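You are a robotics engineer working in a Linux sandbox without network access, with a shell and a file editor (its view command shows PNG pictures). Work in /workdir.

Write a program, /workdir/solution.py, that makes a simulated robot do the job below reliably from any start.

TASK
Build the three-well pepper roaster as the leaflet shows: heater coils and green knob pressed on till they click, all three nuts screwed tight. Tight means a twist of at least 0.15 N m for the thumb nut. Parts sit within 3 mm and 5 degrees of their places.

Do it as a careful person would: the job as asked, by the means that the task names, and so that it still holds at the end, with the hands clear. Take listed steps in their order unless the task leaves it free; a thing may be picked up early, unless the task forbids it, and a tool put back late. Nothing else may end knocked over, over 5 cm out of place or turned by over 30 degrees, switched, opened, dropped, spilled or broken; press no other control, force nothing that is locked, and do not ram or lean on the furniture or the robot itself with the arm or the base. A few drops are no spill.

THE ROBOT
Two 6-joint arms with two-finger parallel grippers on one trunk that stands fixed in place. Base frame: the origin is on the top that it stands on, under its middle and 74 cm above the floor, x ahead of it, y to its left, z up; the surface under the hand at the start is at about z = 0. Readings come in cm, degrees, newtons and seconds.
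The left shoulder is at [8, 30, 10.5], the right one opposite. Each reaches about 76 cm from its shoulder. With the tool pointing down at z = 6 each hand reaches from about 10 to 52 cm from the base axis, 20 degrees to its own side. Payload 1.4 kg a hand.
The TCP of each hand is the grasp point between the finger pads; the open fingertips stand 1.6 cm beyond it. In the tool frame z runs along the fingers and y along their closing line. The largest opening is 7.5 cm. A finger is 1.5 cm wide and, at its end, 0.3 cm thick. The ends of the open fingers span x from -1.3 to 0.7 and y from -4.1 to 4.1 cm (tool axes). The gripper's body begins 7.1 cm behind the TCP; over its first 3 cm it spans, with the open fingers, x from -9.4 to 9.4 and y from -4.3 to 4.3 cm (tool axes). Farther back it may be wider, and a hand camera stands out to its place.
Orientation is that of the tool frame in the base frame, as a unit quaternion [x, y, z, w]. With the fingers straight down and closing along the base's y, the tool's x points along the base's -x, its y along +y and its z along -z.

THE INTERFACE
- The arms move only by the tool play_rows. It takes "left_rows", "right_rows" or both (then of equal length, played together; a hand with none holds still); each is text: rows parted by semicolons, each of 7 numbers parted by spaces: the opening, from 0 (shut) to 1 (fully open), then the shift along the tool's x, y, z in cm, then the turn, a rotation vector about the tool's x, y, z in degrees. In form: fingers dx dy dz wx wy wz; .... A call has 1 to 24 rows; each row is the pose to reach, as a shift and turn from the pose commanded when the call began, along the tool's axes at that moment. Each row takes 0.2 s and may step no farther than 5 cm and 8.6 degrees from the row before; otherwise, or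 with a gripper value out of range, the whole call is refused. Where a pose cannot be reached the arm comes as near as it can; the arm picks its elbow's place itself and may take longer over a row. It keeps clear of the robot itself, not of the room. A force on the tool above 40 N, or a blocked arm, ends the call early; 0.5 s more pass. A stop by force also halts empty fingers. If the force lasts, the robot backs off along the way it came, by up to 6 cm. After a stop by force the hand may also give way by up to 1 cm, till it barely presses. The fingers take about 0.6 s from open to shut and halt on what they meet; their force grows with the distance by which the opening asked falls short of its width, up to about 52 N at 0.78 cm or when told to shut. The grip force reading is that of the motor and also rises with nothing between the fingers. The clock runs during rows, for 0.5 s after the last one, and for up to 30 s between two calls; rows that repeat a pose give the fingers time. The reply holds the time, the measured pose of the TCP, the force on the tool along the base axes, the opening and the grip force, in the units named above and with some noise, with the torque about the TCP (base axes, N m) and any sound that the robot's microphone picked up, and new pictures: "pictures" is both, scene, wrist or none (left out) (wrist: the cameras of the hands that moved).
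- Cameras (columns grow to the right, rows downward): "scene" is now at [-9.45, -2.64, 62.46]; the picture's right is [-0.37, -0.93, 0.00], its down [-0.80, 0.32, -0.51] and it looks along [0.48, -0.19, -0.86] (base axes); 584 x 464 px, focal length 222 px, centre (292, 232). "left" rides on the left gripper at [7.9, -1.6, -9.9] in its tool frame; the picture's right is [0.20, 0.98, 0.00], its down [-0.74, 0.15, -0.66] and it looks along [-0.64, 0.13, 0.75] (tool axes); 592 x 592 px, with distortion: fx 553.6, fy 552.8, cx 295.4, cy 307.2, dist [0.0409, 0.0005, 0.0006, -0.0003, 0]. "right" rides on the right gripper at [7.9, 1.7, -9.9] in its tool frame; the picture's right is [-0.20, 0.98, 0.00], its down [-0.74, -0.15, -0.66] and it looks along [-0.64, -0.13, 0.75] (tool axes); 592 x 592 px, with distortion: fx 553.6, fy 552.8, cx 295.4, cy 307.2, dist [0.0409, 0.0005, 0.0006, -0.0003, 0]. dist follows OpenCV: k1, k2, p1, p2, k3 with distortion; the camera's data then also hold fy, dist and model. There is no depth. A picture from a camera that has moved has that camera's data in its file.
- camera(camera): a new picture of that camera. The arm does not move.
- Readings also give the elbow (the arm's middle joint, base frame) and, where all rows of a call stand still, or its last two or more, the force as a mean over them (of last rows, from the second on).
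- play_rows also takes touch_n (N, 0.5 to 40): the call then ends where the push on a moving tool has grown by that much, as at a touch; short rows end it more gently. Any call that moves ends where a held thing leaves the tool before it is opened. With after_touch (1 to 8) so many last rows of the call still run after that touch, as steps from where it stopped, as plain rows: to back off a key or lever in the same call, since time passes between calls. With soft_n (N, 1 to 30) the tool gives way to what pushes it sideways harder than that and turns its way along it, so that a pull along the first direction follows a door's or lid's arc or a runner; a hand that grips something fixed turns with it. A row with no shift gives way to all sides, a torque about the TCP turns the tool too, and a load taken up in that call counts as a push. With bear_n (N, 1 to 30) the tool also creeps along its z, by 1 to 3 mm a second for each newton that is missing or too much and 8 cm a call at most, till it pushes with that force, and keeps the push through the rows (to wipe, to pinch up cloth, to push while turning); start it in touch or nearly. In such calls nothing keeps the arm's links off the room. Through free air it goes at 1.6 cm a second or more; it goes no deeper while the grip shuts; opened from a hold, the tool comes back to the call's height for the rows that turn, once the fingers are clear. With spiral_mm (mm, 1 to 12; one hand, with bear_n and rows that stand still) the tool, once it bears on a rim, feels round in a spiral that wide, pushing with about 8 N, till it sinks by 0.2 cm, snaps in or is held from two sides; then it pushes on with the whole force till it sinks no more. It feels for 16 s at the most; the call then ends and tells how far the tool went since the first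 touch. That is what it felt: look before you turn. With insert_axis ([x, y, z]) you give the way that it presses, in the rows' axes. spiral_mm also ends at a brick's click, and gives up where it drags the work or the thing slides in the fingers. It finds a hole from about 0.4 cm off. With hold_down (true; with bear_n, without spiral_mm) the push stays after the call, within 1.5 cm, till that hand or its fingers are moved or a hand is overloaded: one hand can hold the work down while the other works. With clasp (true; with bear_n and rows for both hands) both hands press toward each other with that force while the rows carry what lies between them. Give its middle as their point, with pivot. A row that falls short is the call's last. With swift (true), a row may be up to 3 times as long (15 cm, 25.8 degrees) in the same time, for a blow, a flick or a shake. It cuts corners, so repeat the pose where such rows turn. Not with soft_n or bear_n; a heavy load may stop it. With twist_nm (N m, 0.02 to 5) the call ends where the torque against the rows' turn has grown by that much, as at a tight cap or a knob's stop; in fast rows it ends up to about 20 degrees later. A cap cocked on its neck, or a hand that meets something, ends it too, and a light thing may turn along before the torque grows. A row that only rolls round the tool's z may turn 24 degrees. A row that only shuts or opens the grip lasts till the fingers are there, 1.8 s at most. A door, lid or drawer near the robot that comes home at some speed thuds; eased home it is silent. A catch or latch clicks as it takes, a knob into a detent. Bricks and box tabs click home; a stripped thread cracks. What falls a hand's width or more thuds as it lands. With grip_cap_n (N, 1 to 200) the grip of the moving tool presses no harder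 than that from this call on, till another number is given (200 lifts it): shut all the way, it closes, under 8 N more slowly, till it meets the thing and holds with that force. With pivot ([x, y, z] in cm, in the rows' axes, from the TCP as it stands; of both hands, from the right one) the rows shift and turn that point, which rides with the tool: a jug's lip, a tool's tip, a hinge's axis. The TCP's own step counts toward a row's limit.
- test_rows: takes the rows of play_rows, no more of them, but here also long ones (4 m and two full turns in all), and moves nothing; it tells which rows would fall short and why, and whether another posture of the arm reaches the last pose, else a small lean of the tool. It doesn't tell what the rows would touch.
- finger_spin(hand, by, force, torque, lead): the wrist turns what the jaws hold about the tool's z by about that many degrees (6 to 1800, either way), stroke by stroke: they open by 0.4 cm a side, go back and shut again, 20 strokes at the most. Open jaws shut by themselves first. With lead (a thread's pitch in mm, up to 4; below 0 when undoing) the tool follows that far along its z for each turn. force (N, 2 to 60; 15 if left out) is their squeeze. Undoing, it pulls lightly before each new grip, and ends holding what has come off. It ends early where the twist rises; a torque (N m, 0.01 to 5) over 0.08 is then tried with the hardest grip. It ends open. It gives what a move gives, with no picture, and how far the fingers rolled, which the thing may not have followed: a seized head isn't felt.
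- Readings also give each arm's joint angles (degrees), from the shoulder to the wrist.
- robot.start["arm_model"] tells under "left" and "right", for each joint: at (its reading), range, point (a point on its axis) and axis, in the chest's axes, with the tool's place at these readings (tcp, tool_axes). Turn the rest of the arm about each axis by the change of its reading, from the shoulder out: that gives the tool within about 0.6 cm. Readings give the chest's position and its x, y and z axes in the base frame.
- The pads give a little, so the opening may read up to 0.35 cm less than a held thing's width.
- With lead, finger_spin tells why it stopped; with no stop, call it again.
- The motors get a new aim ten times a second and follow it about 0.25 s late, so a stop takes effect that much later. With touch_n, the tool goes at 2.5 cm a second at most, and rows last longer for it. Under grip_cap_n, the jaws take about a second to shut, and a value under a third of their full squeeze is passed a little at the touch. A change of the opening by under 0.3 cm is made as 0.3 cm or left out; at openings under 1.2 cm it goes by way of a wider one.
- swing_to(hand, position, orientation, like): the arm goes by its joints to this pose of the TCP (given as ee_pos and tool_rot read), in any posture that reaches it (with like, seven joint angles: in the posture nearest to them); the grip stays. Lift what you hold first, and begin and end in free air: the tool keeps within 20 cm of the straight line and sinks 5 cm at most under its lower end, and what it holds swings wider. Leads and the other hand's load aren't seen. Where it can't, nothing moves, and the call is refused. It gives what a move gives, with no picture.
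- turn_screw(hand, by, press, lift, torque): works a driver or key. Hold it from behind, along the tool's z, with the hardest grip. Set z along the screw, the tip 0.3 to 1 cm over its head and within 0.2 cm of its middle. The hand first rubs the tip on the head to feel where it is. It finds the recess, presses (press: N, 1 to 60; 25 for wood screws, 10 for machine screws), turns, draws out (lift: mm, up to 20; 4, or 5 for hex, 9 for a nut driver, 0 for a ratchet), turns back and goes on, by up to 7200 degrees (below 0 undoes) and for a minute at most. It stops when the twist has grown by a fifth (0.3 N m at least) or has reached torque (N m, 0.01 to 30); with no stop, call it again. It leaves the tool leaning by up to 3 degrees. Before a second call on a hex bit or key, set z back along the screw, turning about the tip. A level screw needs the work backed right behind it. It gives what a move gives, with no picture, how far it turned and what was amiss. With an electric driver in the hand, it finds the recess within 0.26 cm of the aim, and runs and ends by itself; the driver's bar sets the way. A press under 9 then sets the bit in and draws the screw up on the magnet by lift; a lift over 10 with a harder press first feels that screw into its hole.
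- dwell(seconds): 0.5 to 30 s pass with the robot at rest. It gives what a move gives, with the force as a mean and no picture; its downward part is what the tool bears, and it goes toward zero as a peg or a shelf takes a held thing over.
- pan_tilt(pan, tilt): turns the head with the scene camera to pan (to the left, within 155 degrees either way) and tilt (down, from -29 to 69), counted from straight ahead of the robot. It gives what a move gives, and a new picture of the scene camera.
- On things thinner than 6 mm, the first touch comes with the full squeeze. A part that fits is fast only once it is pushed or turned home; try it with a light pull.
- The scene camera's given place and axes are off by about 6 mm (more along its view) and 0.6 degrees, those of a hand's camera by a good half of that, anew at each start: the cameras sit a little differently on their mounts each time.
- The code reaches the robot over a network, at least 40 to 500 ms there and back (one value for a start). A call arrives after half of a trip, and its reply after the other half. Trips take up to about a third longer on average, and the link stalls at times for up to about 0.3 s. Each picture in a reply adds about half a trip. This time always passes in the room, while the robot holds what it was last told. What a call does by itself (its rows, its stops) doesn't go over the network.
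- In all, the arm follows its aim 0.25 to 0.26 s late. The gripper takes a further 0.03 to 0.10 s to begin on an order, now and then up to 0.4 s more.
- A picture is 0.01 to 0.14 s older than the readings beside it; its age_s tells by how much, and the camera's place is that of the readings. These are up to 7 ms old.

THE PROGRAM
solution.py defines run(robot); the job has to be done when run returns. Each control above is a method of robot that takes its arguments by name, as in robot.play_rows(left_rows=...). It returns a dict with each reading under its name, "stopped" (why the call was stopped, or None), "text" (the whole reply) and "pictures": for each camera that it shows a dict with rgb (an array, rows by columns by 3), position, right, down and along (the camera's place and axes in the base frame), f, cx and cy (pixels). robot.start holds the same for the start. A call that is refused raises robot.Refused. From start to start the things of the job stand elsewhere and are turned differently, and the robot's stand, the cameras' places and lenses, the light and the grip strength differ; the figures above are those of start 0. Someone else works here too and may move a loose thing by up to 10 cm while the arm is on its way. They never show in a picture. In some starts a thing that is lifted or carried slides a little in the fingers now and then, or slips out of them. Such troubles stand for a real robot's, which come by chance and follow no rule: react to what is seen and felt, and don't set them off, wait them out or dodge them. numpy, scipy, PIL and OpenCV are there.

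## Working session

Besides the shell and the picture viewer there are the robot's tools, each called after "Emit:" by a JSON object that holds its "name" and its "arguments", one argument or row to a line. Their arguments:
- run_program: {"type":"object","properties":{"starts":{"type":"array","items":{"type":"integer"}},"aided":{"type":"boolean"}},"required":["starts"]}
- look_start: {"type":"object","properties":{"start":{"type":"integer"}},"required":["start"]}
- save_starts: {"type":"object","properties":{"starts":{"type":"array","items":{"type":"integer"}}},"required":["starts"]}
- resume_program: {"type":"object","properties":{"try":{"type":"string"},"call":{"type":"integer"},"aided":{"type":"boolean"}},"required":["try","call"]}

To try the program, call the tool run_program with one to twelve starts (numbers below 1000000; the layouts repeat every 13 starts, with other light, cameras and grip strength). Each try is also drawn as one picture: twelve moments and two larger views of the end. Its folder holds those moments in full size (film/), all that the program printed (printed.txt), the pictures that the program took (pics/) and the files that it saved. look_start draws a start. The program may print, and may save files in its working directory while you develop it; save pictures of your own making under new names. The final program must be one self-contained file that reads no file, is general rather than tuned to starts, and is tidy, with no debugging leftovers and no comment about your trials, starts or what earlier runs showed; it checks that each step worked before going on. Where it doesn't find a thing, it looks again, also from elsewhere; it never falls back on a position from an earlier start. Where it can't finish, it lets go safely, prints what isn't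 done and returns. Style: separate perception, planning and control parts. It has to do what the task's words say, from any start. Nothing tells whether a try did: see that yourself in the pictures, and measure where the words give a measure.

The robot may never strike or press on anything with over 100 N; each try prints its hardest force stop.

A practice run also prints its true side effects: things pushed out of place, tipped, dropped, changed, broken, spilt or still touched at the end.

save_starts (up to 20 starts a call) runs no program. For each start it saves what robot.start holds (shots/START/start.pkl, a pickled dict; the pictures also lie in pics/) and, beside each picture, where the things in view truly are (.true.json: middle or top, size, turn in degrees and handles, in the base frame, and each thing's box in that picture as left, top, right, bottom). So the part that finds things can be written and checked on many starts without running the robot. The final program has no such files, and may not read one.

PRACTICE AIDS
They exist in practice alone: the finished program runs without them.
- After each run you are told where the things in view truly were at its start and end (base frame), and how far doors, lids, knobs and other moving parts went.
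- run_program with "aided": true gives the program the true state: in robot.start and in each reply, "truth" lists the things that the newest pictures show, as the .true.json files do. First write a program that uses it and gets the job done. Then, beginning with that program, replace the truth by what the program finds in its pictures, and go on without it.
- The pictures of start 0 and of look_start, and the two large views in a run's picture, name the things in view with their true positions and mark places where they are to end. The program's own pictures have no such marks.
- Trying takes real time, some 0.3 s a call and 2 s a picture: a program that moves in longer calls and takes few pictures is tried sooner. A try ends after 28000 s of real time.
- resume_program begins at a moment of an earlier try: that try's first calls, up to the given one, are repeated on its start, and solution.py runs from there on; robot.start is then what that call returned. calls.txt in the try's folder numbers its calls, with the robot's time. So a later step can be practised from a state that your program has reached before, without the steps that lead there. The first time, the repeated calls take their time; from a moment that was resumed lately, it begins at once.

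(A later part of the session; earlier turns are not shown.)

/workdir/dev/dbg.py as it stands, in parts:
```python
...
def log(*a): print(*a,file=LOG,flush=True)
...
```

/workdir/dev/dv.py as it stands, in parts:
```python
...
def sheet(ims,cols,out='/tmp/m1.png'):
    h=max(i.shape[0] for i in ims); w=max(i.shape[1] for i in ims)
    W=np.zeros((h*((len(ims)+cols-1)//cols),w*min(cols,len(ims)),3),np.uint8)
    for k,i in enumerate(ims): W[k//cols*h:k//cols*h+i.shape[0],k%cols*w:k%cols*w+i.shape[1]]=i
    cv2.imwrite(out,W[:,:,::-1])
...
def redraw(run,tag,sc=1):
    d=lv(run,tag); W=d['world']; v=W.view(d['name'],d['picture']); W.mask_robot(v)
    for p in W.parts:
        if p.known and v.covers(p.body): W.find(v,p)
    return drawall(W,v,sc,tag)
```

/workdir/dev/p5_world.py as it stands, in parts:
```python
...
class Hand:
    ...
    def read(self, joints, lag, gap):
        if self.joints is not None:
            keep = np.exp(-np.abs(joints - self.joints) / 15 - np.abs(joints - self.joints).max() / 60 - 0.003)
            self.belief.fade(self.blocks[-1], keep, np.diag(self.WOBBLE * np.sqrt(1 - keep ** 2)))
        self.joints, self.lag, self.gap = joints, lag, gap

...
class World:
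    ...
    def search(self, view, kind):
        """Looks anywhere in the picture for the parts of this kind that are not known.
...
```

```bash
cd /workdir/runs; grep -n "sink shell\|pick shell\|Setback\|recover\|fitted" 035_start0/log.txt | head -30; echo; grep -n "sink shell\|pick shell\|recover\|fitted" 035_start4/log.txt | head -40
```

```text
78:[19 t=60] pick shell [ 43.82 -48.98] right pitch 35 yaw -41 roll 0 merit 2.8 2.0
81:  [22 t=68] recover [(2.65, [37.4, -55.1, 16.5])]
100:[26 t=76] pick shell [ 50.75 -50.34] right pitch 42 yaw -32 roll 0 merit 2.8 1.8
120:   [52] sink shell gate 13.2 True from [ 0.03  0.06 13.48] to [0.1  0.05 8.7  0.05 0.13 0.12] TRUE [30.5, -25.2] [15.5, 26.9] tilt 1 yaw -65.0
130:   [61] sink shell gate 8.2 True from [ 0.03 -0.08  8.52] to [ 0.05  0.32  1.95 -0.03  0.14  0.34] TRUE [30.5, -25.3] [10.5, 21.9] tilt 1 yaw -65.0
142:   [70] sink shell gate 1.4 False from [0.03 0.03 1.78] to [ 0.12  0.27  0.36  0.49 -0.28  0.37] TRUE [30.4, -25.2] [3.7, 15.2] tilt 1 yaw -65.0
153:   [79] sink shell gate 1.4 False from [-0.07 -0.04  1.82] to [ 0.15  0.33  0.3   0.4  -0.44  0.32] TRUE [30.4, -25.2] [3.7, 15.3] tilt 1 yaw -64.0
163:   [87] sink shell gate 1.4 False from [ 0.04 -0.01  1.85] to [ 0.06  0.35  0.33  0.55 -0.11  0.34] TRUE [30.6, -25.2] [3.8, 15.3] tilt 1 yaw -64.0
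174:   [96] sink shell gate 1.4 False from [ 0.04 -0.01  1.85] to [ 0.27  0.34  0.3   0.37 -0.66  0.34] TRUE [30.3, -25.3] [3.8, 15.3] tilt 1 yaw -65.0
184:   [104] sink shell gate 1.4 False from [0.03 0.01 1.78] to [ 0.15  0.29  0.32  0.22 -0.43  0.29] TRUE [30.4, -25.1] [3.8, 15.3] tilt 1 yaw -64.0
195:   [113] sink shell gate 1.4 False from [-0.04  0.03  1.74] to [ 0.15  0.19  0.32  0.57 -0.61  0.04] TRUE [30.4, -25.4] [3.7, 15.2] tilt 1 yaw -65.0
198:  [115 t=351] recover [(0.3, [28.9, -33.9, 14.6])]
213:   [129] sink shell gate 13.2 True from [ 0.06  0.03 13.48] to [-0.07  0.1   8.63  0.24  0.35 -0.16] TRUE [30.5, -25.2] [15.5, 26.9] tilt 1 yaw -64.0
223:   [138] sink shell gate 8.2 True from [ 0.01 -0.    8.61] to [ 0.22  0.07  2.05 -0.05  0.12 -0.01] TRUE [30.4, -25.2] [10.6, 22.1] tilt 1 yaw -65.0
243:   [154] sink shell gate 1.4 True from [0.09 0.07 1.76] to [ 0.21  0.11  0.2   0.09 -0.47 -0.22] TRUE [30.5, -24.9] [3.9, 15.3] tilt 1 yaw -64.0
246:  [157] fitted [ 0.01 -0.    0.09] lean 0.1 TRUE [30.6, -24.9] [2.4, 13.6] tilt 0 yaw -64.0
305:  [194] fitted [-0.03 -0.   -0.14] lean 0.2 TRUE [30.5, -24.9] [13.6, 16.4] tilt 0 yaw 30.0
528:  [330 t=986] recover [(2.15, [22.9, -25.3, 19.1])]
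672:  [419] fitted [ 0.   -0.05  0.63] lean 0.0 TRUE [18.7, -3.2] [4.1, 7.2] tilt 143 yaw -57.0
728:  [442 t=1286] recover [(2.15, [33.4, -19.3, 19.2])]
886:  [556] fitted [-0.    0.    0.65] lean 0.0 TRUE [34.0, -31.0] [14.6, 16.0] tilt 0 yaw 175.0
936:  [583] fitted [-0.01  0.    0.62] lean 0.0 TRUE [34.0, -18.9] [14.6, 16.0] tilt 0 yaw 18.0

46:[11 t=34] pick shell [ 41.56 -19.21] right pitch 42 yaw 4 roll 0 merit 2.8 1.7
67:   [37] sink shell gate 13.2 True from [ 0.03 -0.08 13.52] to [ 0.02 -0.04  8.39 -0.69  0.39 -0.1 ] TRUE [32.2, 5.4] [15.4, 27.0] tilt 1 yaw -66.0
80:   [49] sink shell gate 8.2 True from [ 0.01 -0.01  8.56] to [-0.13  0.38  1.86 -0.32  0.27  0.41] TRUE [32.2, 5.5] [10.4, 22.0] tilt 1 yaw -66.0
100:   [65] sink shell gate 1.4 False from [0.02 0.05 1.92] to [-0.07  0.21  1.13  0.33 -0.08  0.09] TRUE [32.2, 5.4] [3.8, 15.3] tilt 1 yaw -66.0
123:   [84] sink shell gate 1.4 False from [-0.04  0.05  1.84] to [-0.04  0.26  0.52  0.59 -0.07  0.22] TRUE [32.2, 5.4] [3.7, 15.3] tilt 1 yaw -66.0
145:   [102] sink shell gate 1.4 False from [-0.09  0.07  1.72] to [-0.08  0.18  1.08  0.21  0.05  0.23] TRUE [32.3, 5.4] [3.6, 15.2] tilt 1 yaw -66.0
155:   [110] sink shell gate 1.4 False from [-0.01 -0.06  1.79] to [ 0.21  0.09  1.01  0.31 -0.36 -0.09] TRUE [32.0, 5.3] [3.6, 15.2] tilt 1 yaw -66.0
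166:   [119] sink shell gate 1.4 False from [-0.03 -0.02  1.96] to [-0.1   0.27  0.32  0.58  0.21  0.2 ] TRUE [32.3, 5.4] [3.9, 15.4] tilt 1 yaw -66.0
189:   [138] sink shell gate 1.4 False from [0.14 0.04 2.  ] to [-0.05  0.4   0.44  1.09  0.01  0.24] TRUE [32.4, 5.2] [3.9, 15.5] tilt 1 yaw -66.0
192:  [141 t=475] recover [(0.34, [33.7, -2.1, 14.6])]
212:   [160] sink shell gate 13.2 True from [-0.04  0.   13.55] to [ 0.09  0.2   8.35 -0.6   0.03  0.05] TRUE [32.2, 5.5] [15.5, 27.0] tilt 1 yaw -66.0
227:   [174] sink shell gate 8.2 True from [-0.03 -0.04  8.45] to [ 0.03  0.33  1.8  -0.28  0.32  0.27] TRUE [32.2, 5.4] [10.3, 21.9] tilt 1 yaw -66.0
241:   [185] sink shell gate 1.4 False from [-0.03  0.04  1.93] to [ 0.01  0.18  1.17  0.44 -0.13  0.09] TRUE [32.2, 5.3] [3.9, 15.3] tilt 1 yaw -66.0
263:   [203] sink shell gate 1.4 False from [-0.04  0.1   1.82] to [ 0.07  0.12  1.02  0.39  0.09 -0.02] TRUE [32.2, 5.4] [3.7, 15.3] tilt 1 yaw -66.0
285:   [221] sink shell gate 1.4 False from [-0.15  0.03  1.76] to [-0.04  0.15  1.09  0.16 -0.16  0.23] TRUE [32.2, 5.4] [3.6, 15.2] tilt 1 yaw -66.0
307:   [239] sink shell gate 1.4 False from [-0.15 -0.02  1.67] to [ 0.08  0.13  1.04  0.12 -0.16 -0.05] TRUE [31.9, 5.3] [3.5, 15.2] tilt 1 yaw -66.0
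318:   [248] sink shell gate 1.4 False from [-0.   -0.02  1.82] to [ 0.06  0.13  0.4   0.42 -0.01  0.09] TRUE [32.2, 5.4] [3.6, 15.3] tilt 1 yaw -66.0
340:   [266] sink shell gate 1.4 False from [0.08 0.06 1.93] to [-0.08  0.31  1.02  0.51 -0.09  0.37] TRUE [32.3, 5.2] [3.9, 15.3] tilt 1 yaw -66.0
343:  [268 t=921] recover [(0.34, [33.3, -2.1, 14.5])]
370:[280 t=957] pick shell [ 21.1 -57.3] right pitch 50 yaw -78 roll 0 merit 2.8 1.4
384:  [300 t=1017] recover [(0.32, [33.4, -3.2, 26.5])]
401:   [316] sink shell gate 13.2 True from [-0.01 -0.03 13.64] to [-0.02  0.19  8.41 -0.47  0.6   0.02] TRUE [32.2, 5.6] [15.8, 27.2] tilt 1 yaw -71.0
415:   [329] sink shell gate 8.2 True from [0.05 0.01 8.57] to [-0.04  0.26  2.27 -0.1   0.18  0.15] TRUE [32.3, 5.6] [10.9, 22.1] tilt 0 yaw -71.0
426:   [339] sink shell gate 1.4 False from [0.01 0.02 1.81] to [ 0.22  0.09  1.33  0.51 -0.25 -0.26] TRUE [32.2, 5.6] [4.1, 15.4] tilt 0 yaw -71.0
444:   [357] sink shell gate 1.4 False from [ 0.13 -0.1   1.8 ] to [-0.07  0.02  1.01  0.03 -0.05  0.12] TRUE [32.2, 5.4] [4.0, 15.3] tilt 1 yaw -72.0
453:   [366] sink shell gate 1.4 False from [-0.01  0.01  1.66] to [-0.1   0.19  0.25  0.38  0.28  0.07] TRUE [32.4, 5.5] [3.8, 15.2] tilt 1 yaw -72.0
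466:   [380] sink shell gate 1.4 False from [ 0.03 -0.05  1.79] to [-0.02  0.2   1.27  0.4  -0.27  0.14] TRUE [32.0, 5.5] [4.0, 15.4] tilt 0 yaw -71.0
475:   [389] sink shell gate 1.4 True from [ 0.03 -0.08  1.8 ] to [ 0.06  0.07  0.18  0.09 -0.03 -0.07] TRUE [32.2, 5.6] [4.0, 15.4] tilt 1 yaw -72.0
478:  [392] fitted [0.01 0.01 0.01] lean 0.1 TRUE [32.1, 5.7] [2.4, 13.6] tilt 0 yaw -71.0
523:  [419] fitted [ 0.03 -0.02 -0.14] lean 0.1 TRUE [32.3, 5.6] [13.6, 16.4] tilt 0 yaw 32.0
763:  [546] fitted [-0.02 -0.01  0.58] lean 0.0 TRUE [35.9, -0.3] [14.6, 16.0] tilt 0 yaw -106.0
815:  [574 t=1836] recover [(2.18, [35.5, 13.1, 19.7])]
950:  [666] fitted [-0.04  0.    0.55] lean 0.0 TRUE [35.9, -0.3] [14.6, 16.0] tilt 0 yaw -106.0
1000:  [695 t=2174] recover [(2.14, [35.3, 13.2, 19.3])]
1129:  [791] fitted [-0.02 -0.01  0.64] lean 0.0 TRUE [35.4, 11.8] [14.6, 16.0] tilt 0 yaw -27.0
```

```bash
cd /workdir/runs; for d in 028_* 031_* 035_*; do echo "$d: $(grep -h 'pick shell' $d/log.txt | head -1 | cut -c1-110) | fails: $(grep -c 'sink shell.*False' $d/log.txt)"; done; sed -n 310,330p /workdir/dev/p5_world.py; cat /workdir/dev/dv.py /workdir/dev/sr.py /workdir/dev/sl.py
```

```text
028_start0: [285 t=848] pick shell [ 43.64 -49.01] right pitch 35 yaw -41 roll 0 merit 2.8 1.3 | fails: 0
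028_start1:  | fails: 0
028_start10:  | fails: 0
028_start11: [217 t=612] pick shell [ 38.41 -16.27] left pitch 35 yaw -75 roll 0 merit 2.7 1.4 | fails: 0
028_start12: [197 t=549] pick shell [ 41.32 -48.03] right pitch 35 yaw -41 roll 0 merit 2.8 1.3 | fails: 0
028_start2: [331 t=1000] pick shell [ 39.61 -48.92] right pitch 35 yaw -43 roll 0 merit 2.8 1.2 | fails: 0
028_start4: [208 t=595] pick shell [ 41.45 -19.19] left pitch 42 yaw -26 roll 0 merit 2.5 1.0 | fails: 8
028_start6:  | fails: 0
028_start7: [227 t=639] pick shell [ 39.55 -50.12] right pitch 35 yaw -44 roll 0 merit 2.8 1.1 | fails: 0
028_start8: [220 t=620] pick shell [ 34.13 -15.96] left pitch 35 yaw -73 roll 0 merit 2.8 1.4 | fails: 1
028_start9:  | fails: 0
031_start13: [217 t=678] pick shell [ 43.94 -49.43] right pitch 35 yaw -42 roll 0 merit 2.8 1.3 | fails: 0
031_start14: [234 t=715] pick shell [ 38.79 -39.76] right pitch 35 yaw -30 roll 0 merit 2.8 1.4 | fails: 0
031_start15: [203 t=571] pick shell [ 40.67 -48.69] right pitch 35 yaw -43 roll 0 merit 2.8 1.2 | fails: 0
031_start17: [329 t=963] pick shell [ 40.9  -20.93] left pitch 42 yaw -89 roll 0 merit 2.4 1.0 | fails: 3
031_start19: [238 t=803] pick shell [ 40.69 -37.87] right pitch 35 yaw 1 roll 0 merit 2.8 1.4 | fails: 0
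031_start20: [267 t=893] pick shell [ 39.31 -50.04] right pitch 35 yaw -45 roll 0 merit 2.8 1.2 | fails: 0
031_start21: [200 t=559] pick shell [ 34.95 -16.1 ] left pitch 35 yaw -75 roll 0 merit 2.8 1.4 | fails: 1
031_start22: [221 t=631] pick shell [ 36.64 -49.52] right pitch 35 yaw -46 roll 0 merit 2.8 1.1 | fails: 0
031_start23: [249 t=798] pick shell [ 38.77 -37.4 ] right pitch 35 yaw 0 roll 0 merit 2.8 1.4 | fails: 0
031_start24: [216 t=633] pick shell [ 38.33 -16.01] left pitch 35 yaw -74 roll 0 merit 2.7 1.4 | fails: 0
035_start0: [19 t=60] pick shell [ 43.82 -48.98] right pitch 35 yaw -41 roll 0 merit 2.8 2.0 | fails: 6
035_start1: [15 t=42] pick shell [ 39.1  -40.89] right pitch 35 yaw -3 roll 0 merit 2.8 2.0 | fails: 1
035_start10: [15 t=47] pick shell [ 38.26 -37.08] right pitch 35 yaw 1 roll 0 merit 2.8 2.0 | fails: 0
035_start11: [12 t=40] pick shell [ 38.22 -16.56] left pitch 35 yaw -87 roll 0 merit 2.7 1.9 | fails: 0
035_start4: [11 t=34] pick shell [ 41.56 -19.21] right pitch 42 yaw 4 roll 0 merit 2.8 1.7 | fails: 16
035_start7: [23 t=69] pick shell [ 39.51 -50.2 ] right pitch 35 yaw -20 roll 0 merit 2.8 1.9 | fails: 0
        """Observes the parts on the table. Gives those that are not where they were, and are now lost."""
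        fits = self.find_all(view, [part for part in self.parts[1:] if part.carrier is None and part not in without])
        gone = [part for part, fit in fits.items()
                if fit.share < 0.3 and mat_showing(view, part.body, self.bodies(without=[part])) > 0.22]
        for part in gone:
            self.lose(part)
        return gone

    def note_searched(self, view):
        spots = SPOTS.reshape(-1, 3)
        away = np.linalg.norm(spots - view.eye, axis=1)
        seen = ((view.depth(spots) > 5) & (view.sight(view.project(spots), 25) > away)
                & (cast(view.eye, unit(spots - view.eye), self.bodies() + FEET)[0] > away - 0.5))
        left = np.clip(away / 150, 0.05, 1) ** 2 if view.camera.carrier else 0.4
        self.unsearched *= np.where(seen, left, 1.0).reshape(self.unsearched.shape)

    def likeliest_spot(self, part):
        """Where to look next for a part, or None if all has been searched."""
        near_base = np.exp(-(np.linalg.norm(SPOTS - self.base.place, axis=-1) / 50) ** 2) if self.base.known else 1.0
        chances = self.unsearched * near_base * self.free_for(part, SPOTS) * self.within_bounds(SPOTS, -2.0, -2.0)
        chances = ndimage.gaussian_filter(chances, 3.0, mode="constant")
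import sys,json,copy,pickle,time,glob,os
for _f in sorted(glob.glob('/workdir/dev/p[0-9]_*.py')): exec(compile(open(_f).read(),_f,'exec'))
np.set_printoptions(precision=2,suppress=True,linewidth=200)
def loadp(f):
    d=json.load(open(f+'.json')); d['rgb']=cv2.imread(f+'.png')[:,:,::-1]; return d
def draw(v,outs,sc=1,rot=True,text=''):
    im=cv2.resize(np.clip(v.rgb,0,255).astype(np.uint8),None,fx=sc,fy=sc,interpolation=cv2.INTER_CUBIC).copy()
    h=cv2.resize(v.hidden.astype(np.uint8),im.shape[1::-1],interpolation=cv2.INTER_NEAREST)
    im[(h>0)&(cv2.erode(h,np.ones((3,3)))==0)]=(255,0,255)
    for o in outs:
        if not len(o): continue
        off,w=o.search(3)
        for p,a,b in zip(o.pixels,off,w):
            c=(0,255,0) if b>0.2 and abs(a)<1 else (255,255,0) if b>0.2 else (255,0,0)
            q=((p+0.5)*sc-0.5).round().astype(int); cv2.rectangle(im,tuple(q),tuple(q+(1 if sc>1 else 0)),c,-1)
    im=np.ascontiguousarray(im[::-1,::-1]) if rot and im.shape[0]==im.shape[1] else im
    cv2.putText(im,text,(4,14),0,0.45,(255,255,0),1)
    return im
def drawall(W,v,sc=1,text='',sp=4):
    return draw(v,[body_outline(v,p.body,W.bodies([p]),sp) for p in W.parts if p.known],sc,text=text)
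def sheet(ims,cols,out='/tmp/m1.png'):
    h=max(i.shape[0] for i in ims); w=max(i.shape[1] for i in ims)
    W=np.zeros((h*((len(ims)+cols-1)//cols),w*min(cols,len(ims)),3),np.uint8)
    for k,i in enumerate(ims): W[k//cols*h:k//cols*h+i.shape[0],k%cols*w:k%cols*w+i.shape[1]]=i
    cv2.imwrite(out,W[:,:,::-1])
KIND={'roaster base':'base','clay well':'well','heater coil':'coil','roaster shell':'shell','roaster top plate':'plate','well lid':'lid','thumb nut':'nut','green knob':'knob'}
def read_pose(r,s): return pose(r[s+'_ee_pos'],Rotation.from_quat(r[s+'_tool_rot']).as_matrix())
def world_of(r):
    W=World()
    for s,h in W.hands.items(): h.read(joints_for(s,read_pose(r,s)),np.zeros(6),r[s+'_finger_gap'])
    return W
def truth_frame(t):
    T=pose([*t['centre'][:2],t['foot_top_z'][0]],about_z(t['yaw']+90))
    return T@pose([2.1,0,0]) if t['name']=='roaster base' else T
#END
sys.modules.setdefault('solmod',sys.modules[__name__])
def lv(run,tag):
    return lf(glob.glob(f'/workdir/runs/{run}/v{tag}_*.pkl')[0])
def lf(f):
    d=pickle.load(open(f,'rb'))
    if np.asarray(d['picture']['rgb']).ndim<3: d['picture']['rgb']=cv2.imdecode(d['picture']['rgb'],1)
    return d
def crop(run,tag,x,y,w,s=480):
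    im=np.ascontiguousarray(np.asarray(lv(run,tag)['picture']['rgb'])[::-1,::-1]); return (255*(cv2.resize(im[y:y+w,x:x+w],(s,s),interpolation=cv2.INTER_CUBIC)/255.)**.75).astype(np.uint8)
def ck(path):
    return pickle.load(open(glob.glob('/workdir/runs/'+path)[0],'rb'))[0]
def redraw(run,tag,sc=1):
    d=lv(run,tag); W=d['world']; v=W.view(d['name'],d['picture']); W.mask_robot(v)
    for p in W.parts:
        if p.known and v.covers(p.body): W.find(v,p)
    return drawall(W,v,sc,tag)
from dv import *
# raw pictures: run:tag ... (optional size first)
a=sys.argv[1:]; s=int(a.pop(0)) if a[0].isdigit() else 440; ims=[]
for x in a:
    run,tag=x.split(':'); d=lv(run,tag); im=np.asarray(d['picture']['rgb']); im=im if d['name']=='scene' else im[::-1,::-1]
    im=(255*(cv2.resize(np.ascontiguousarray(im),(s*im.shape[1]//im.shape[0],s),interpolation=cv2.INTER_AREA)/255.)**.75).astype(np.uint8); cv2.putText(im,x,(4,14),0,0.45,(255,255,0),1); ims.append(im)
sheet(ims,1350//ims[0].shape[1])
from dv import *
# show fits: args run:tag:kind[:x,y]
ims=[]
for a in sys.argv[1:]:
    run,tag,kind,*xy=a.split(':'); d=lv(run,tag); W=d['world']; v=W.view(d['name'],d['picture']); W.mask_robot(v)
    ps=[p for p in W.parts if p.kind==kind and p.known]
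    p=min(ps,key=lambda p:flat_distance(p.place,eval(xy[0])) if xy else np.linalg.norm(p.place-v.eye))
    f=W.find(v,p,least_share=0.0); o=body_outline(v,p.body,W.bodies([p]),4)
    im=draw(v,[o],1,rot=False); c=v.project(carry(p.frame,UP*p.body.height/2)); r=int(np.clip(2.6*max(p.body.radius,p.body.height/2)*v.focal[0]/v.depth(p.place),60,592))
    im=cv2.resize(cv2.getRectSubPix(im,(r,r),tuple(map(float,c))),(330,330),interpolation=cv2.INTER_CUBIC)
    im=np.ascontiguousarray(im if d['name']=='scene' else im[::-1,::-1]); cv2.putText(im,'%s %.2f/%d'%(a[4:],f.share,f.count),(4,14),0,0.45,(255,255,0),1); ims.append(im)
sheet(ims,4)
```

```bash
cd /workdir/runs; sed -n 46,125p 035_start4/log.txt | cut -c1-170
```

```text
[11 t=34] pick shell [ 41.56 -19.21] right pitch 42 yaw 4 roll 0 merit 2.8 1.7
     014_right shell 0.55/151 [ 0.18 -0.91 -0.   -0.66 -0.03 -0.93]
    [15] ease right miss 0.21 [ 0.07 -0.35 -0.33  0.19 -0.12 -0.06] F [-0.9  0.8 -1.6]
    [16] ease right miss 0.03 [ 0.    0.03 -0.12  0.13 -0.06  0.03] F [-1.5  0.5 -1. ]
     017_right shell 0.69/280 [ 0.22 -0.1  -0.07  0.19  0.07 -0.17]
    [19] ease right miss 0.08 [-0.14  0.11 -0.03 -0.14 -0.16 -0.08] F [-1.9 -0.2 -1.3]
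     020_right shell 0.85/403 [-0.01 -0.14  0.07  0.04 -0.39 -0.02]
     024_right shell 0.81/369 [ 0.19 -0.03 -0.01 -0.04 -0.16 -0.07]
  [24] picked gap 0.34 [-0.08 -0.02 -0.04  0.07 -0.32 -0.01]
     026_right shell 0.80/348 [ 0.02 -0.01 -0.01 -0.02  0.03 -0.  ]
    [27] ease right miss 0.67 [ 0.56  1.04  0.14  0.17  1.8  -0.25] F [ 1.7  2.8 -2.7]
    [28] ease right miss 0.24 [-0.42 -0.27  0.27 -0.07 -0.21  0.03] F [-0.8 -0.6 -4.3]
     029_right shell 0.81/354 [ 0.01 -0.01 -0.   -0.03 -0.01 -0.  ]
    [30] ease right miss 0.09 [-0.05  0.12 -0.14  0.27 -0.01  0.05] F [ 0.   0.1 -6. ]
    [31] ease right miss 0.11 [-0.04  0.08  0.16 -0.06  0.12  0.12] F [-0.7 -1.9 -7.9]
    [32] ease right miss 0.17 [ 0.03 -0.21 -0.11  0.21 -0.16  0.03] F [3.2 3.8 1. ]
    [33] ease right miss 0.11 [-0.16 -0.35  0.58 -0.41 -0.06 -0.11] F [ 0.4 -1.2 -5.4]
     034_right shell 0.81/354 [ 0.   -0.01 -0.01 -0.04 -0.   -0.  ]
    [35] ease right miss 0.10 [ 0.07  0.48 -0.52  0.52  0.29  0.2 ] F [2.3 4.9 0.4]
    [36] ease right miss 0.16 [ 0.17  0.57 -0.59  0.34  0.09  0.15] F [ 1.5  3.1 -3.7]
    [37] ease right miss 0.16 [ 0.09  0.89 -0.76  0.7   0.22  0.09] F [-0.1  1.9 -2.9]
   [37] sink shell gate 13.2 True from [ 0.03 -0.08 13.52] to [ 0.02 -0.04  8.39 -0.69  0.39 -0.1 ] TRUE [32.2, 5.4] [15.4, 27.0] tilt 1 yaw -66.0
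    [38] ease right miss 0.12 [ 0.18  0.41 -0.18  0.01  0.25 -0.03] F [-1.8 -2.2 -7.6]
    [39] ease right miss 0.06 [ 0.02  0.19 -0.54  0.42  0.04  0.01] F [-0.9 -1.2 -5.6]
    [40] ease right miss 0.10 [-0.05 -0.02  0.24 -0.14 -0.22 -0.07] F [-0.1 -0.7 -3.9]
    [41] ease right miss 0.25 [-0.05 -0.03 -0.28 -0.07  0.17  0.05] F [ 0.3  1.2 -2.5]
     042_right shell 0.80/354 [ 0.   -0.   -0.    0.   -0.02 -0.  ]
    [43] ease right miss 0.24 [ 0.04 -0.06 -0.46  0.2  -0.21  0.1 ] F [-0.1  0.3 -3. ]
    [44] ease right miss 0.03 [-0.09 -0.05  0.05 -0.05 -0.09 -0.04] F [ 0.  -0.3 -5.4]
     045_right shell 0.80/354 [ 0.   -0.    0.    0.01 -0.02 -0.  ]
    [46] ease right miss 0.14 [ 0.11  0.53 -0.31  0.11  0.31 -0.05] F [-0.6  0.9 -3.9]
    [47] ease right miss 0.30 [ 0.31  0.98 -0.94  0.4   0.25  0.23] F [ 3.3  4.  -1.7]
    [48] ease right miss 0.30 [ 0.27  0.95 -0.64  0.07  0.15 -0.02] F [ 0.8  2.8 -3.7]
    [49] ease right miss 0.40 [ 0.44  0.98 -1.11  0.56  0.01  0.03] F [ 2.1  3.4 -2.8]
   [49] sink shell gate 8.2 True from [ 0.01 -0.01  8.56] to [-0.13  0.38  1.86 -0.32  0.27  0.41] TRUE [32.2, 5.5] [10.4, 22.0] tilt 1 yaw -66.0
    [50] ease right miss 0.25 [ 0.3   0.65 -0.46 -0.    0.21  0.04] F [-0.1  0.8 -3.2]
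    [51] ease right miss 0.11 [ 0.03  0.17  0.02 -0.05 -0.13 -0.14] F [-0.4 -0.8 -5.7]
    [52] ease right miss 0.11 [-0.07  0.21 -0.3   0.02 -0.12 -0.15] F [ 0.1  0.4 -4.4]
    [53] ease right miss 0.10 [-0.04  0.19 -0.06 -0.11 -0.05  0.12] F [-0.7 -0.4 -4.4]
     054_right base 0.58/6! [-0.04  0.14  0.11  0.18 -0.11  0.05]
     054_right shell 0.79/347 [-0.    0.   -0.    0.03 -0.    0.  ]
    [55] ease right miss 0.11 [ 0.04 -0.07 -0.03 -0.08 -0.02  0.1 ] F [-0.4  0.9 -4.9]
    [56] ease right miss 0.15 [ 0.09 -0.03 -0.14  0.14 -0.11  0.19] F [ 0.1  0.4 -4.8]
    [57] ease right miss 0.06 [-0.06 -0.03  0.18 -0.22 -0.16  0.11] F [-1.5 -1.2 -6.3]
    [58] ease right miss 0.17 [ 0.13 -0.07  0.01 -0.03 -0.11  0.08] F [ 0.7  0.1 -3.3]
     059_right base 0.34/3! [ 0.01 -0.05 -0.07 -0.09  0.07 -0.01]
     059_right shell 0.79/349 [-0.    0.    0.    0.03 -0.01  0.  ]
    [60] ease right miss 0.14 [ 0.13 -0.14  0.06 -0.11 -0.03  0.03] F [ 0.6 -0.3 -4.4]
    [61] ease right miss 0.10 [-0.09 -0.06 -0.14  0.03 -0.02 -0.09] F [-1.  -0.8 -6. ]
    [62] ease right miss 0.11 [-0.08 -0.01 -0.17  0.02 -0.01 -0.08] F [-0.7 -1.1 -5.7]
    [63] ease right miss 0.08 [-0.07 -0.11  0.   -0.15 -0.14 -0.18] F [-0.2 -0.5 -4.3]
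     064_right base 0.29/3! [-0.03  0.06  0.01  0.04 -0.01  0.03]
     064_right shell 0.79/352 [-0.    0.    0.    0.03 -0.01  0.  ]
    [65] ease right miss 0.33 [ 0.18 -0.13 -0.77  0.68 -0.07  0.18] F [ 0.   0.2 -3.6]
   [65] sink shell gate 1.4 False from [0.02 0.05 1.92] to [-0.07  0.21  1.13  0.33 -0.08  0.09] TRUE [32.2, 5.4] [3.8, 15.3] tilt 1 yaw -66.0
     067_right base 0.61/7! [-0.04  0.18  0.15  0.23 -0.12  0.07]
     067_right shell 0.79/347 [-0.    0.01  0.    0.06 -0.01  0.  ]
    [68] ease right miss 0.11 [ 0.07 -0.03 -0.09 -0.02  0.05  0.13] F [-0.8 -0.6 -4.1]
    [69] ease right miss 0.17 [-0.32 -0.02 -0.11 -0.03 -0.25  0.1 ] F [ 0.6  0.3 -4.3]
    [70] ease right miss 0.11 [-0.08 -0.01  0.02 -0.11 -0.16  0.23] F [-0.5 -0.5 -5. ]
    [71] ease right miss 0.15 [ 0.18 -0.03  0.   -0.13  0.01 -0.04] F [-0.3 -0.9 -3. ]
     072_right base 0.39/4! [ 0.02 -0.05 -0.05 -0.07  0.05 -0.02]
     072_right shell 0.79/349 [ 0.    0.   -0.    0.01 -0.02 -0.  ]
    [73] ease right miss 0.07 [ 0.   -0.05  0.15 -0.22 -0.13 -0.09] F [-1.8 -1.1 -5.5]
    [74] ease right miss 0.07 [ 0.01 -0.08  0.16 -0.2  -0.13 -0.09] F [ 0.3 -1.4 -4.5]
    [75] ease right miss 0.11 [-0.01 -0.04 -0.02  0.07 -0.23 -0.03] F [-0.7 -1.5 -4.7]
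    [76] ease right miss 0.09 [ 0.06  0.03 -0.11  0.2  -0.08  0.11] F [-0.2  2.3 -2.9]
     077_right base 0.42/4! [-0.05  0.14  0.1   0.17 -0.1   0.06]
     077_right shell 0.79/348 [ 0.    0.   -0.    0.01 -0.01 -0.  ]
    [78] ease right miss 0.11 [ 0.18 -0.02 -0.03  0.08  0.07  0.11] F [ 1.   1.6 -3.1]
    [79] ease right miss 0.09 [ 0.15 -0.05  0.07 -0.    0.06  0.09] F [ 0.2  1.7 -3.7]
    [80] ease right miss 0.09 [ 0.06  0.03 -0.08  0.17 -0.07  0.11] F [-1.2 -1.1 -4.8]
    [81] ease right miss 0.07 [-0.   -0.07  0.04 -0.13 -0.17 -0.21] F [ 0.2  1.7 -3.5]
     082_right base 0.55/6! [-0.04  0.14  0.12  0.19 -0.11  0.05]
     082_right shell 0.79/348 [ 0.    0.    0.    0.01 -0.02 -0.  ]
    [83] ease right miss 0.23 [-0.04 -0.13 -0.37  0.13 -0.21 -0.04] F [-1.1  0.  -4.3]
    [84] ease right miss 0.41 [ 0.02 -0.32 -0.73  0.55 -0.38  0.  ] F [-2.   0.9 -3. ]
   [84] sink shell gate 1.4 False from [-0.04  0.05  1.84] to [-0.04  0.26  0.52  0.59 -0.07  0.22] TRUE [32.2, 5.4] [3.7, 15.3] tilt 1 yaw -66.0
     086_right base 0.52/6! [ 0.    0.08  0.13  0.17 -0.13  0.01]
     086_right shell 0.80/351 [-0.01  0.    0.   -0.    0.05  0.  ]
```

```bash
cd /workdir/dev; ls ../runs/035_start4 | grep -E "v0(5|6)" | tr '\n' ' '; cat > t26.py <<'EOF'
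from dv import *
ims=[redraw(r,t) for r,t in [a.split(':') for a in sys.argv[1:]]]
ims=[(255*(i/255.)**.75).astype(np.uint8) for i in ims]
sheet(ims,2)
EOF
cat p3_vision.py | sed -n 1,263p
```

```text
v054_right.pkl v059_right.pkl v064_right.pkl v067_right.pkl # ======================================================================================
# Perception: cameras, and fitting the parts' outlines to the pictures
# ======================================================================================
OPPONENT = np.array([[0.25, 0.35, 0.15], [1.0, -1.0, 0.0], [0.5, 0.5, -1.0]])
BY_HUE = np.array([0.3, 1.4, 1.4])


class View:
    """One picture with its camera. `frame` has the picture's right, down and along as axes.

    `cover` holds for each pixel how far the camera sees before the robot is in the way.
    """

    def __init__(self, picture):
        axes = np.array([picture["right"], picture["down"], picture["along"]], float).T
        left, _, right = np.linalg.svd(axes)
        self.frame = pose(picture["position"], left @ right)
        self.focal = np.array([picture["f"], picture.get("fy", picture["f"])], float)
        self.centre = np.array([picture["cx"], picture["cy"]], float)
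        self.bend = np.array(picture.get("dist", np.zeros(5)), float)
        self.rgb = np.asarray(picture["rgb"], np.float32)
        self.cover = np.full(self.rgb.shape[:2], np.inf, np.float32)
        self.camera = self.colour = None

    def mat_gain(self):
        """The gains that give the blue mat its usual colour, or None with too little of it in view."""
        red, green, blue = self.rgb[::3, ::3].reshape(-1, 3).T
        mat = (blue > 1.25 * red) & (green > 1.08 * red) & (blue > 1.05 * green) & (blue > 70)
        if mat.mean() < 0.08:
            return None
        mat &= blue >= np.median(blue[mat])
        return LOOKS[MAT] / [np.median(channel[mat]) for channel in (red, green, blue)]

    def balance(self, gain):
        self.rgb = self.rgb * np.asarray(gain, np.float32)
        self.colour = cv2.GaussianBlur(self.rgb, (0, 0), 0.7) @ OPPONENT.T.astype(np.float32)

    @property
    def eye(self):
        return self.frame[:3, 3]

    def depth(self, points):
        return (np.asarray(points, float) - self.eye) @ self.frame[:3, 2]

    def project(self, points):
        local = (np.asarray(points, float) - self.eye) @ self.frame[:3, :3]
        flat = local[..., :2] / np.maximum(local[..., 2:], 0.5)
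        square = np.minimum((flat ** 2).sum(-1, keepdims=True), 2.0)
        return flat * (1 + self.bend[0] * square + self.bend[1] * square ** 2) * self.focal + self.centre

    def rays(self, pixels):
        bent = (np.asarray(pixels, float) - self.centre) / self.focal
        flat = bent
        for _ in range(3):
            square = (flat ** 2).sum(-1, keepdims=True)
            flat = bent / (1 + self.bend[0] * square + self.bend[1] * square ** 2)
        return unit(np.concatenate([flat, np.ones_like(flat[..., :1])], -1)) @ self.frame[:3, :3].T

    @property
    def hidden(self):
        return self.cover < np.inf

    def sight(self, pixels, border=4):
        """How far the camera sees at these pixels: not at all outside the picture."""
        rows, columns = self.cover.shape
        inside = ((pixels > border) & (pixels < np.array([columns, rows]) - 1 - border)).all(-1)
        index = np.where(inside[..., None], np.round(pixels), 0).astype(int)
        return np.where(inside, self.cover[index[..., 1], index[..., 0]], 0.0)

    def covers(self, body):
        """Whether a fair share of a body lies in the picture."""
        middle = body.middle
        margin = 0.6 * max(body.radius, body.height / 2) * self.focal / max(self.depth(middle), 1)
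        return self.depth(middle) > 2 and (np.abs(self.project(middle) - self.centre) < self.centre + margin).all()

    def silhouette(self, blocks=(), capsules=()):
        """The pixels that these blocks (rows of cross sections) and capsules cover."""
        mask = np.zeros(self.cover.shape, np.uint8)
        for block in blocks:
            for piece in zip(block, block[1:]):
                piece = np.vstack(piece)
                if self.depth(piece).min() > 1:
                    cv2.fillConvexPoly(mask, cv2.convexHull(np.int32(16 * self.project(piece))), 1, shift=4)
        for start, end, radius in capsules:
            middles = np.linspace(start, end, 2 + int(3 * np.linalg.norm(end - start) / radius))
            for middle, depth in zip(middles, self.depth(middles)):
                if depth > radius:
                    size = self.focal[0] * radius * np.linalg.norm(middle - self.eye) / depth ** 2
                    cv2.circle(mask, tuple(int(v) for v in self.project(middle)), int(size), 1, -1)
        return mask

    def distances(self, blocks):
        """For each pixel, the distance to the nearest of these blocks."""
        result = np.full(self.cover.shape, np.inf, np.float32)
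        for block in blocks:
            for piece in zip(block, block[1:]):
                rows, columns = np.nonzero(self.silhouette([piece]))
                planes = ConvexHull(np.vstack(piece)).equations
                along = self.rays(np.c_[columns, rows]) @ planes[:, :3].T
                ahead = -(planes[:, :3] @ self.eye + planes[:, 3]) / np.minimum(along, -1e-6)
                farthest = np.linalg.norm(np.vstack(piece) - self.eye, axis=1).max()
                enter = np.clip(np.where(along < 0, ahead, 0).max(1, initial=0), 0, farthest)
                result[rows, columns] = np.minimum(result[rows, columns], enter)
        return result

    def sample(self, image, pixels):
        pixels = pixels.astype(np.float32)
        return cv2.remap(image, pixels[..., 0], pixels[..., 1], cv2.INTER_LINEAR, borderMode=cv2.BORDER_REPLICATE)


def _inside_cylinder(origin, rays, x, y, radius):
    """Where rays enter and leave an endless upright cylinder."""
    ox, oy = origin[0] - x, origin[1] - y
    a = rays[:, 0] ** 2 + rays[:, 1] ** 2 + 1e-12
    b = ox * rays[:, 0] + oy * rays[:, 1]
    square = b * b - a * (ox * ox + oy * oy - radius * radius)
    root = np.sqrt(np.maximum(square, 0))
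    return np.where(square > 0, (-b - root) / a, np.inf), np.where(square > 0, (-b + root) / a, -np.inf)


def cast(eye, rays, bodies):
    """Distance and material of what each ray meets first."""
    distance = np.where(rays[:, 2] < -1e-3, -eye[2] / np.minimum(rays[:, 2], -1e-3), 1e3)
    ground = eye + rays * distance[:, None]
    material = np.where((rays[:, 2] < -1e-3) & (ground[:, 0] < MAT_REACH), MAT, UNKNOWN)
    distance = distance + 3.0
    for body in bodies:
        origin = carry(inverse(body.frame), eye)
        local = rays @ body.frame[:3, :3]
        slope = np.where(np.abs(local[:, 2]) < 1e-9, 1e-9, local[:, 2])
        for solid in body.solids:
            looks = solid.looks if abs(body.frame[2, 2]) > 0.85 else solid.lying
            enter, leave = _inside_cylinder(origin, local, solid.x, solid.y, solid.radius)
            low, high = (solid.foot - origin[2]) / slope, (solid.top - origin[2]) / slope
            face = np.minimum(low, high)
            hit, last = np.maximum(enter, face), np.minimum(leave, np.maximum(low, high))
            look = np.where(enter > face, looks[1], looks[0])
            for x, y, radius in solid.holes:
                enter, leave = _inside_cylinder(origin, local, x, y, radius)
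                through = (enter < hit) & (hit < leave)
                hit, look = np.where(through, leave, hit), np.where(through, looks[2], look)
            nearer = (hit < last) & (hit > 0) & (hit < distance)
            distance, material = np.where(nearer, hit, distance), np.where(nearer, look, material)
    return distance, material


def _outline_points(view, body, spacing):
    """Points, tangents and roughness along a body's rims and silhouettes, about `spacing` pixels apart."""
    origin = carry(inverse(body.frame), view.eye)
    points, tangents, roughness = [], [], []
    for solid in body.solids:
        if not solid.outlined:
            continue
        offset = origin - [solid.x, solid.y, (solid.foot + solid.top) / 2]
        step = spacing * max(np.linalg.norm(offset) - solid.radius / 2, 4.0) / view.focal[0]
        circles = [(solid.x, solid.y, solid.radius + 0.002)] + [(x, y, r - 0.002) for x, y, r in solid.holes]
        for x, y, radius in circles:
            angles = np.linspace(0, 2 * np.pi, max(10, int(2 * np.pi * radius / step)), endpoint=False)
            for height in (solid.foot + 0.002, solid.top + 0.002):
                points.append(np.c_[x + radius * np.cos(angles), y + radius * np.sin(angles), 0 * angles + height])
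                tangents.append(np.c_[-np.sin(angles), np.cos(angles), 0 * angles])
        away = np.hypot(offset[0], offset[1])
        if away > solid.radius * 1.05:
            count = max(1, int((solid.top - solid.foot) / step))
            heights = solid.foot + (np.arange(count) + 0.5) / count * (solid.top - solid.foot)
            for side in (-1, 1):
                angle = np.arctan2(offset[1], offset[0]) + side * np.arccos(solid.radius / away)
                foot = np.array([solid.x, solid.y]) + (solid.radius + 0.002) * np.array([np.cos(angle), np.sin(angle)])
                points.append(np.c_[np.tile(foot, (count, 1)), heights])
                tangents.append(np.tile(UP, (count, 1)))
        roughness += [solid.rough] * (sum(map(len, points)) - len(roughness))
    return carry(body.frame, np.vstack(points)), np.vstack(tangents) @ body.frame[:3, :3].T, np.array(roughness)


class Outline:
    """The edges that something should show in a view, with the change of colour across each.

    `stress` is how much brightness and the two measures of hue count.
    """

    def __init__(self, view, points, normals, contrast, unsure, roughness=0.0, stress=1.0):
        self.view, self.points, self.normals, self.unsure, self.stress = view, points, normals, unsure, stress
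        contrast = contrast * stress
        self.pixels, self.contrast = view.project(points), unit(contrast)
        self.away = np.linalg.norm(points - view.eye, axis=1)[:, None]
        self.slack = np.hypot(1.0, roughness * view.focal[0] / self.away[:, 0])
        self.expected = np.where(unsure, 30.0, np.linalg.norm(contrast, axis=1))

    def __len__(self):
        return len(self.points)

    def strength(self, change):
        """How well changes of colour (edge, position, channel) agree with the expected ones."""
        change = change * self.stress
        along = (change * self.contrast[:, None]).sum(-1)
        size = np.linalg.norm(change, axis=-1)
        agreeing = np.maximum(along, 0) ** 3 / (size ** 2 + 1e-6)
        return np.where(self.unsure[:, None], 0.6 * size, agreeing)

    def search(self, reach):
        """Offset along each normal to the best edge in the picture, and a weight for it."""
        steps = np.arange(-reach - 1.5, reach + 1.6, 0.5)
        spots = self.pixels[:, None] + steps[None, :, None] * self.normals[:, None]
        along = np.c_[self.normals[:, 1], -self.normals[:, 0]][:, None]
        colours = sum(self.view.sample(self.view.colour, spots + k * along) for k in (-1.5, 0, 1.5)) / 3
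        strength = self.strength(colours[:, 4:] - colours[:, :-4]) * (self.view.sight(spots[:, 2:-2], 1) > self.away)
        steps = steps[2:-2]
        peak = (strength[:, 1:-1] >= strength[:, :-2]) & (strength[:, 1:-1] > strength[:, 2:])
        merit = np.tanh(strength[:, 1:-1] / (0.25 * self.expected[:, None] + 5))
        best = np.argmax(peak * merit * np.exp(-0.5 * (steps[1:-1] / (0.8 * reach)) ** 2), axis=1)
        index = np.arange(len(best))
        before, at, after = (strength[index, best + k] for k in range(3))
        offset = steps[best + 1] + 0.25 * (before - after) / np.minimum(before - 2 * at + after, -1e-6)
        weight = peak[index, best] * np.clip((at - 3.0) / (0.12 * self.expected + 4), 0, 1)
        return np.where(weight > 0, offset, 0.0), weight * np.where(self.unsure, 0.5, 1.0)

    def slopes(self, pivot):
        """Pixels that each edge moves along its normal for each component of a twist about the pivot."""
        pull = np.stack([((self.view.project(self.points + 0.01 * axis) - self.pixels) * self.normals).sum(1)
                         for axis in np.eye(3)], 1) / 0.01
        return np.c_[pull, np.radians(np.cross(self.points - pivot, pull))]


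def _normals(view, points, tangents):
    along = unit(view.project(points + 0.01 * tangents) - view.project(points))
    return np.c_[-along[:, 1], along[:, 0]]


def body_outline(view, body, others, spacing, beyond=False):
    """The edges of a body that the others leave in view; with `beyond`, also those just out of sight."""
    points, tangents, roughness = _outline_points(view, body, spacing)
    pixels = view.project(points)
    away = np.linalg.norm(points - view.eye, axis=1)
    keep = (np.abs(pixels - view.centre) < view.centre + 60).all(-1) if beyond else view.sight(pixels) > away
    keep &= view.depth(points) > 2
    points, tangents, roughness, pixels, away = (found[keep] for found in (points, tangents, roughness, pixels, away))
    normals = _normals(view, points, tangents)
    rays = np.vstack([unit(points - view.eye), view.rays(pixels - 1.2 * normals), view.rays(pixels + 1.2 * normals)])
    distance, material = (found.reshape(3, -1) for found in cast(view.eye, rays, [body] + others))
    sight = view.sight(pixels)
    material = np.where((sight > away) & (sight < distance), BLACK, material)
    contrast = (LOOKS[material[2]] - LOOKS[material[1]]) @ OPPONENT.T
    unsure = SHINY[material[1]] | SHINY[material[2]]
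    keep = ((distance[0] > away - 0.06) & (material[1] != material[2])
            & (unsure | (np.linalg.norm(contrast, axis=1) > 14)))
    stress = BY_HUE if GREEN in body.solids[0].looks else 1.0
    return Outline(view, points[keep], normals[keep], contrast[keep], unsure[keep], roughness[keep], stress)


def finger_outline(view, blocks, spacing):
    """The silhouette of the dark fingers' ends."""
    edges = [(block[level, k], block[level + 1, k]) for block in blocks for level in range(3) for k in range(4)]
    edges += [(block[0, k], block[0, k - 1]) for block in blocks for k in range(4)]
    counts = [1 + int(40 * np.linalg.norm(end - start) / spacing) for start, end in edges]
    points = np.vstack([np.linspace(*edge, count + 2)[1:-1] for edge, count in zip(edges, counts)])
    normals = _normals(view, points, np.repeat([unit(end - start) for start, end in edges], counts, axis=0))
    mask, pixels = view.silhouette(blocks).astype(np.float32), view.project(points)
    step = (view.sample(mask, (pixels - 2.5 * normals)[None]) - view.sample(mask, (pixels + 2.5 * normals)[None]))[0]
    keep = (np.abs(step) > 0.8) & (view.sight(pixels) > 0)
    contrast = step[keep, None] * ((LOOKS[MAT] - LOOKS[BLACK]) @ OPPONENT.T * (1, 0.5, 0.5))
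    return Outline(view, points[keep], normals[keep], contrast, np.zeros(keep.sum(), bool))
```

```bash
cd /workdir/dev; ls ../runs/035_start4 | grep -E "^v0[0-6]" | tr '\n' ' '; python t26.py 035_start4:029 035_start4:045 035_start4:054 035_start11:040
```

```text
v000_left.pkl v001_right.pkl v005_scene.pkl v007_left.pkl v010_right.pkl v011_scene.pkl v014_right.pkl v017_right.pkl v020_right.pkl v024_right.pkl v026_right.pkl v029_right.pkl v034_right.pkl v042_right.pkl v045_right.pkl v054_right.pkl v059_right.pkl v064_right.pkl v067_right.pkl 
```

View /tmp/m1.png

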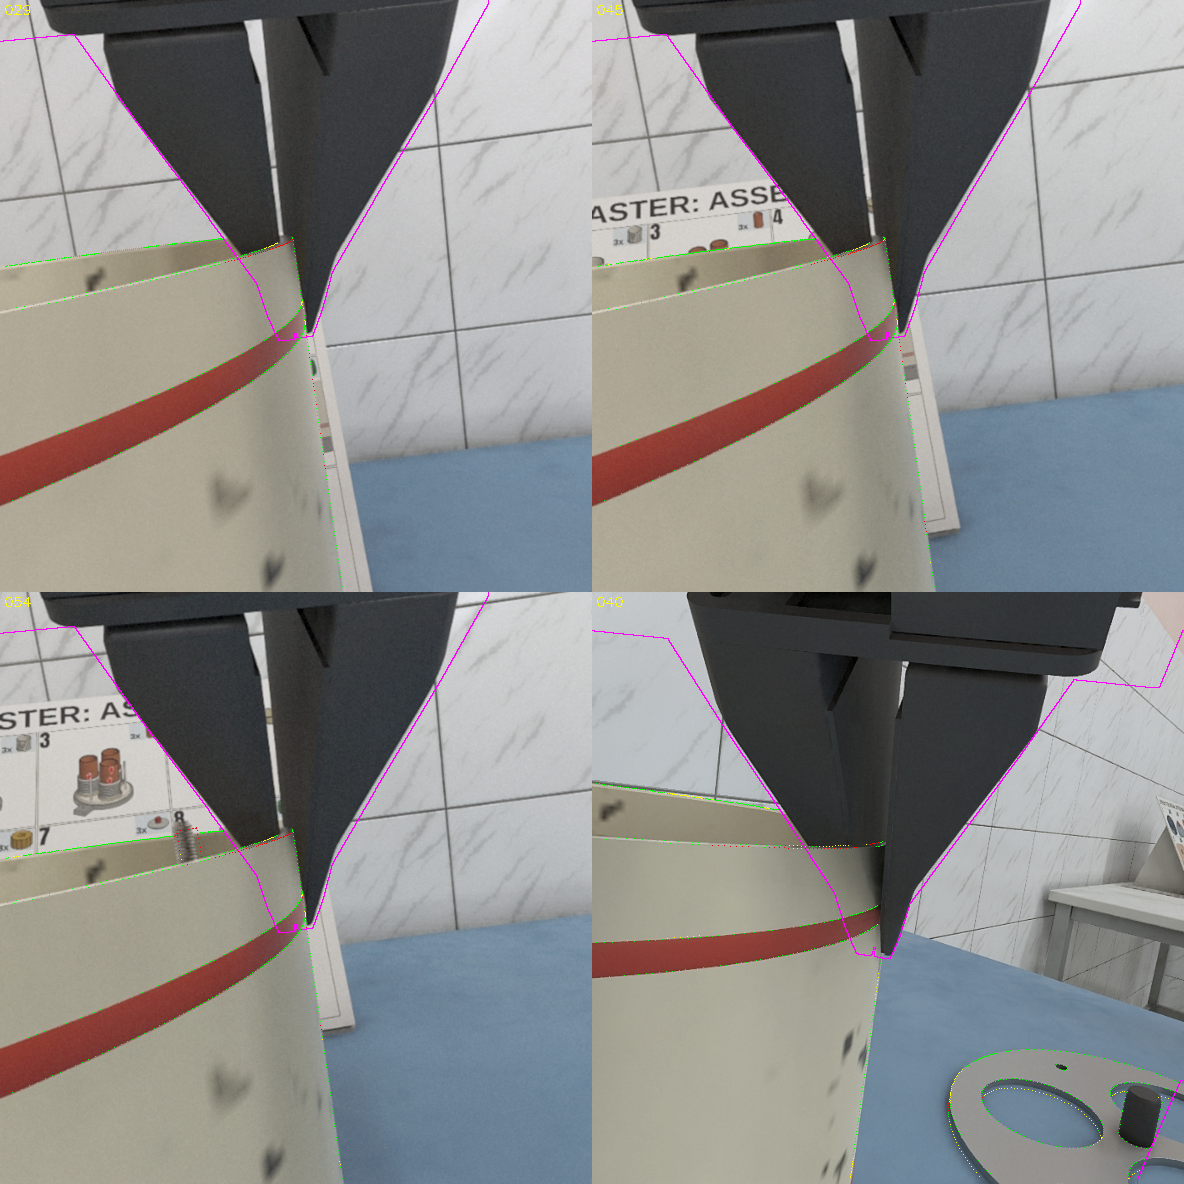

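```bash
cd /workdir/runs; cat > /tmp/held.py <<'EOF'
import re,glob,collections
C=collections.defaultdict(lambda:[0,0]); ex=[]
for f in sorted(glob.glob('031_*/log.txt')+glob.glob('035_*/log.txt')):
    held=None; last={}
    L=open(f).read().split('\n'); views=collections.OrderedDict()
    for l in L:
        m=re.search(r'\] pick (\w+)',l)
        if m: kind=m.group(1); held=None
        if 'picked gap' in l: held=kind
        if 'fitted' in l or 'lose' in l or 'put down' in l: held=None
        m=re.match(r'\s+(\d+_(?:left|right)) (\w+) ([\d.]+)/(\d+)(!?)',l)
        if m and held and m.group(2)==held: views[m.group(1)]=(held,m.group(3),m.group(4),m.group(5))
    for t,(k,s,c,b) in views.items():
        C[k][bool(b)]+=1
        if b: ex.append((f[:11],t,k,s,c))
print(dict(C))
for e in ex: print(*e,end='; ')
EOF
python /tmp/held.py; echo; grep -n "recover" -A1 035_start7/log.txt | cut -c1-140
```

```text
{'coil': [139, 0], 'well': [133, 0], 'shell': [211, 5], 'plate': [79, 0], 'nut': [293, 0], 'lid': [128, 0], 'knob': [51, 4]}
031_start17 955_left knob 0.34 21; 031_start21 787_left knob 0.29 20; 031_start21 791_left knob 0.19 13; 031_start21 796_left knob 0.18 12; 035_start11 043_left shell 0.34 123; 035_start11 046_left shell 0.33 119; 035_start11 051_left shell 0.34 123; 035_start11 056_left shell 0.34 123; 035_start11 061_left shell 0.34 123; 
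273:  [148 t=407] recover [(3.99, [18.4, -37.4, 7.3])]
274-the nut is not where it was
--
302:  [159 t=447] recover [(3.99, [15.7, -47.5, 3.7])]
303-the nut is not where it was
--
324:  [164 t=471] recover [(3.99, [16.2, -47.7, 7.2])]
325-the nut is not where it was
--
415:  [201 t=585] recover [(2.15, [23.5, -25.0, 19.1])]
416-the nut is the wrong way up
--
446:  [220 t=630] recover [(3.99, [25.2, -53.7, 8.2])]
447-something beside the nut has been moved
--
560:  [262 t=749] recover [(3.96, [25.2, -53.4, 8.0])]
561-the nut is not where it was
--
616:  [289 t=833] recover [(2.15, [23.4, -25.0, 19.1])]
617-the nut is the wrong way up
--
653:  [311 t=883] recover [(3.96, [32.4, -52.5, 3.5])]
654-something beside the nut has been moved
```

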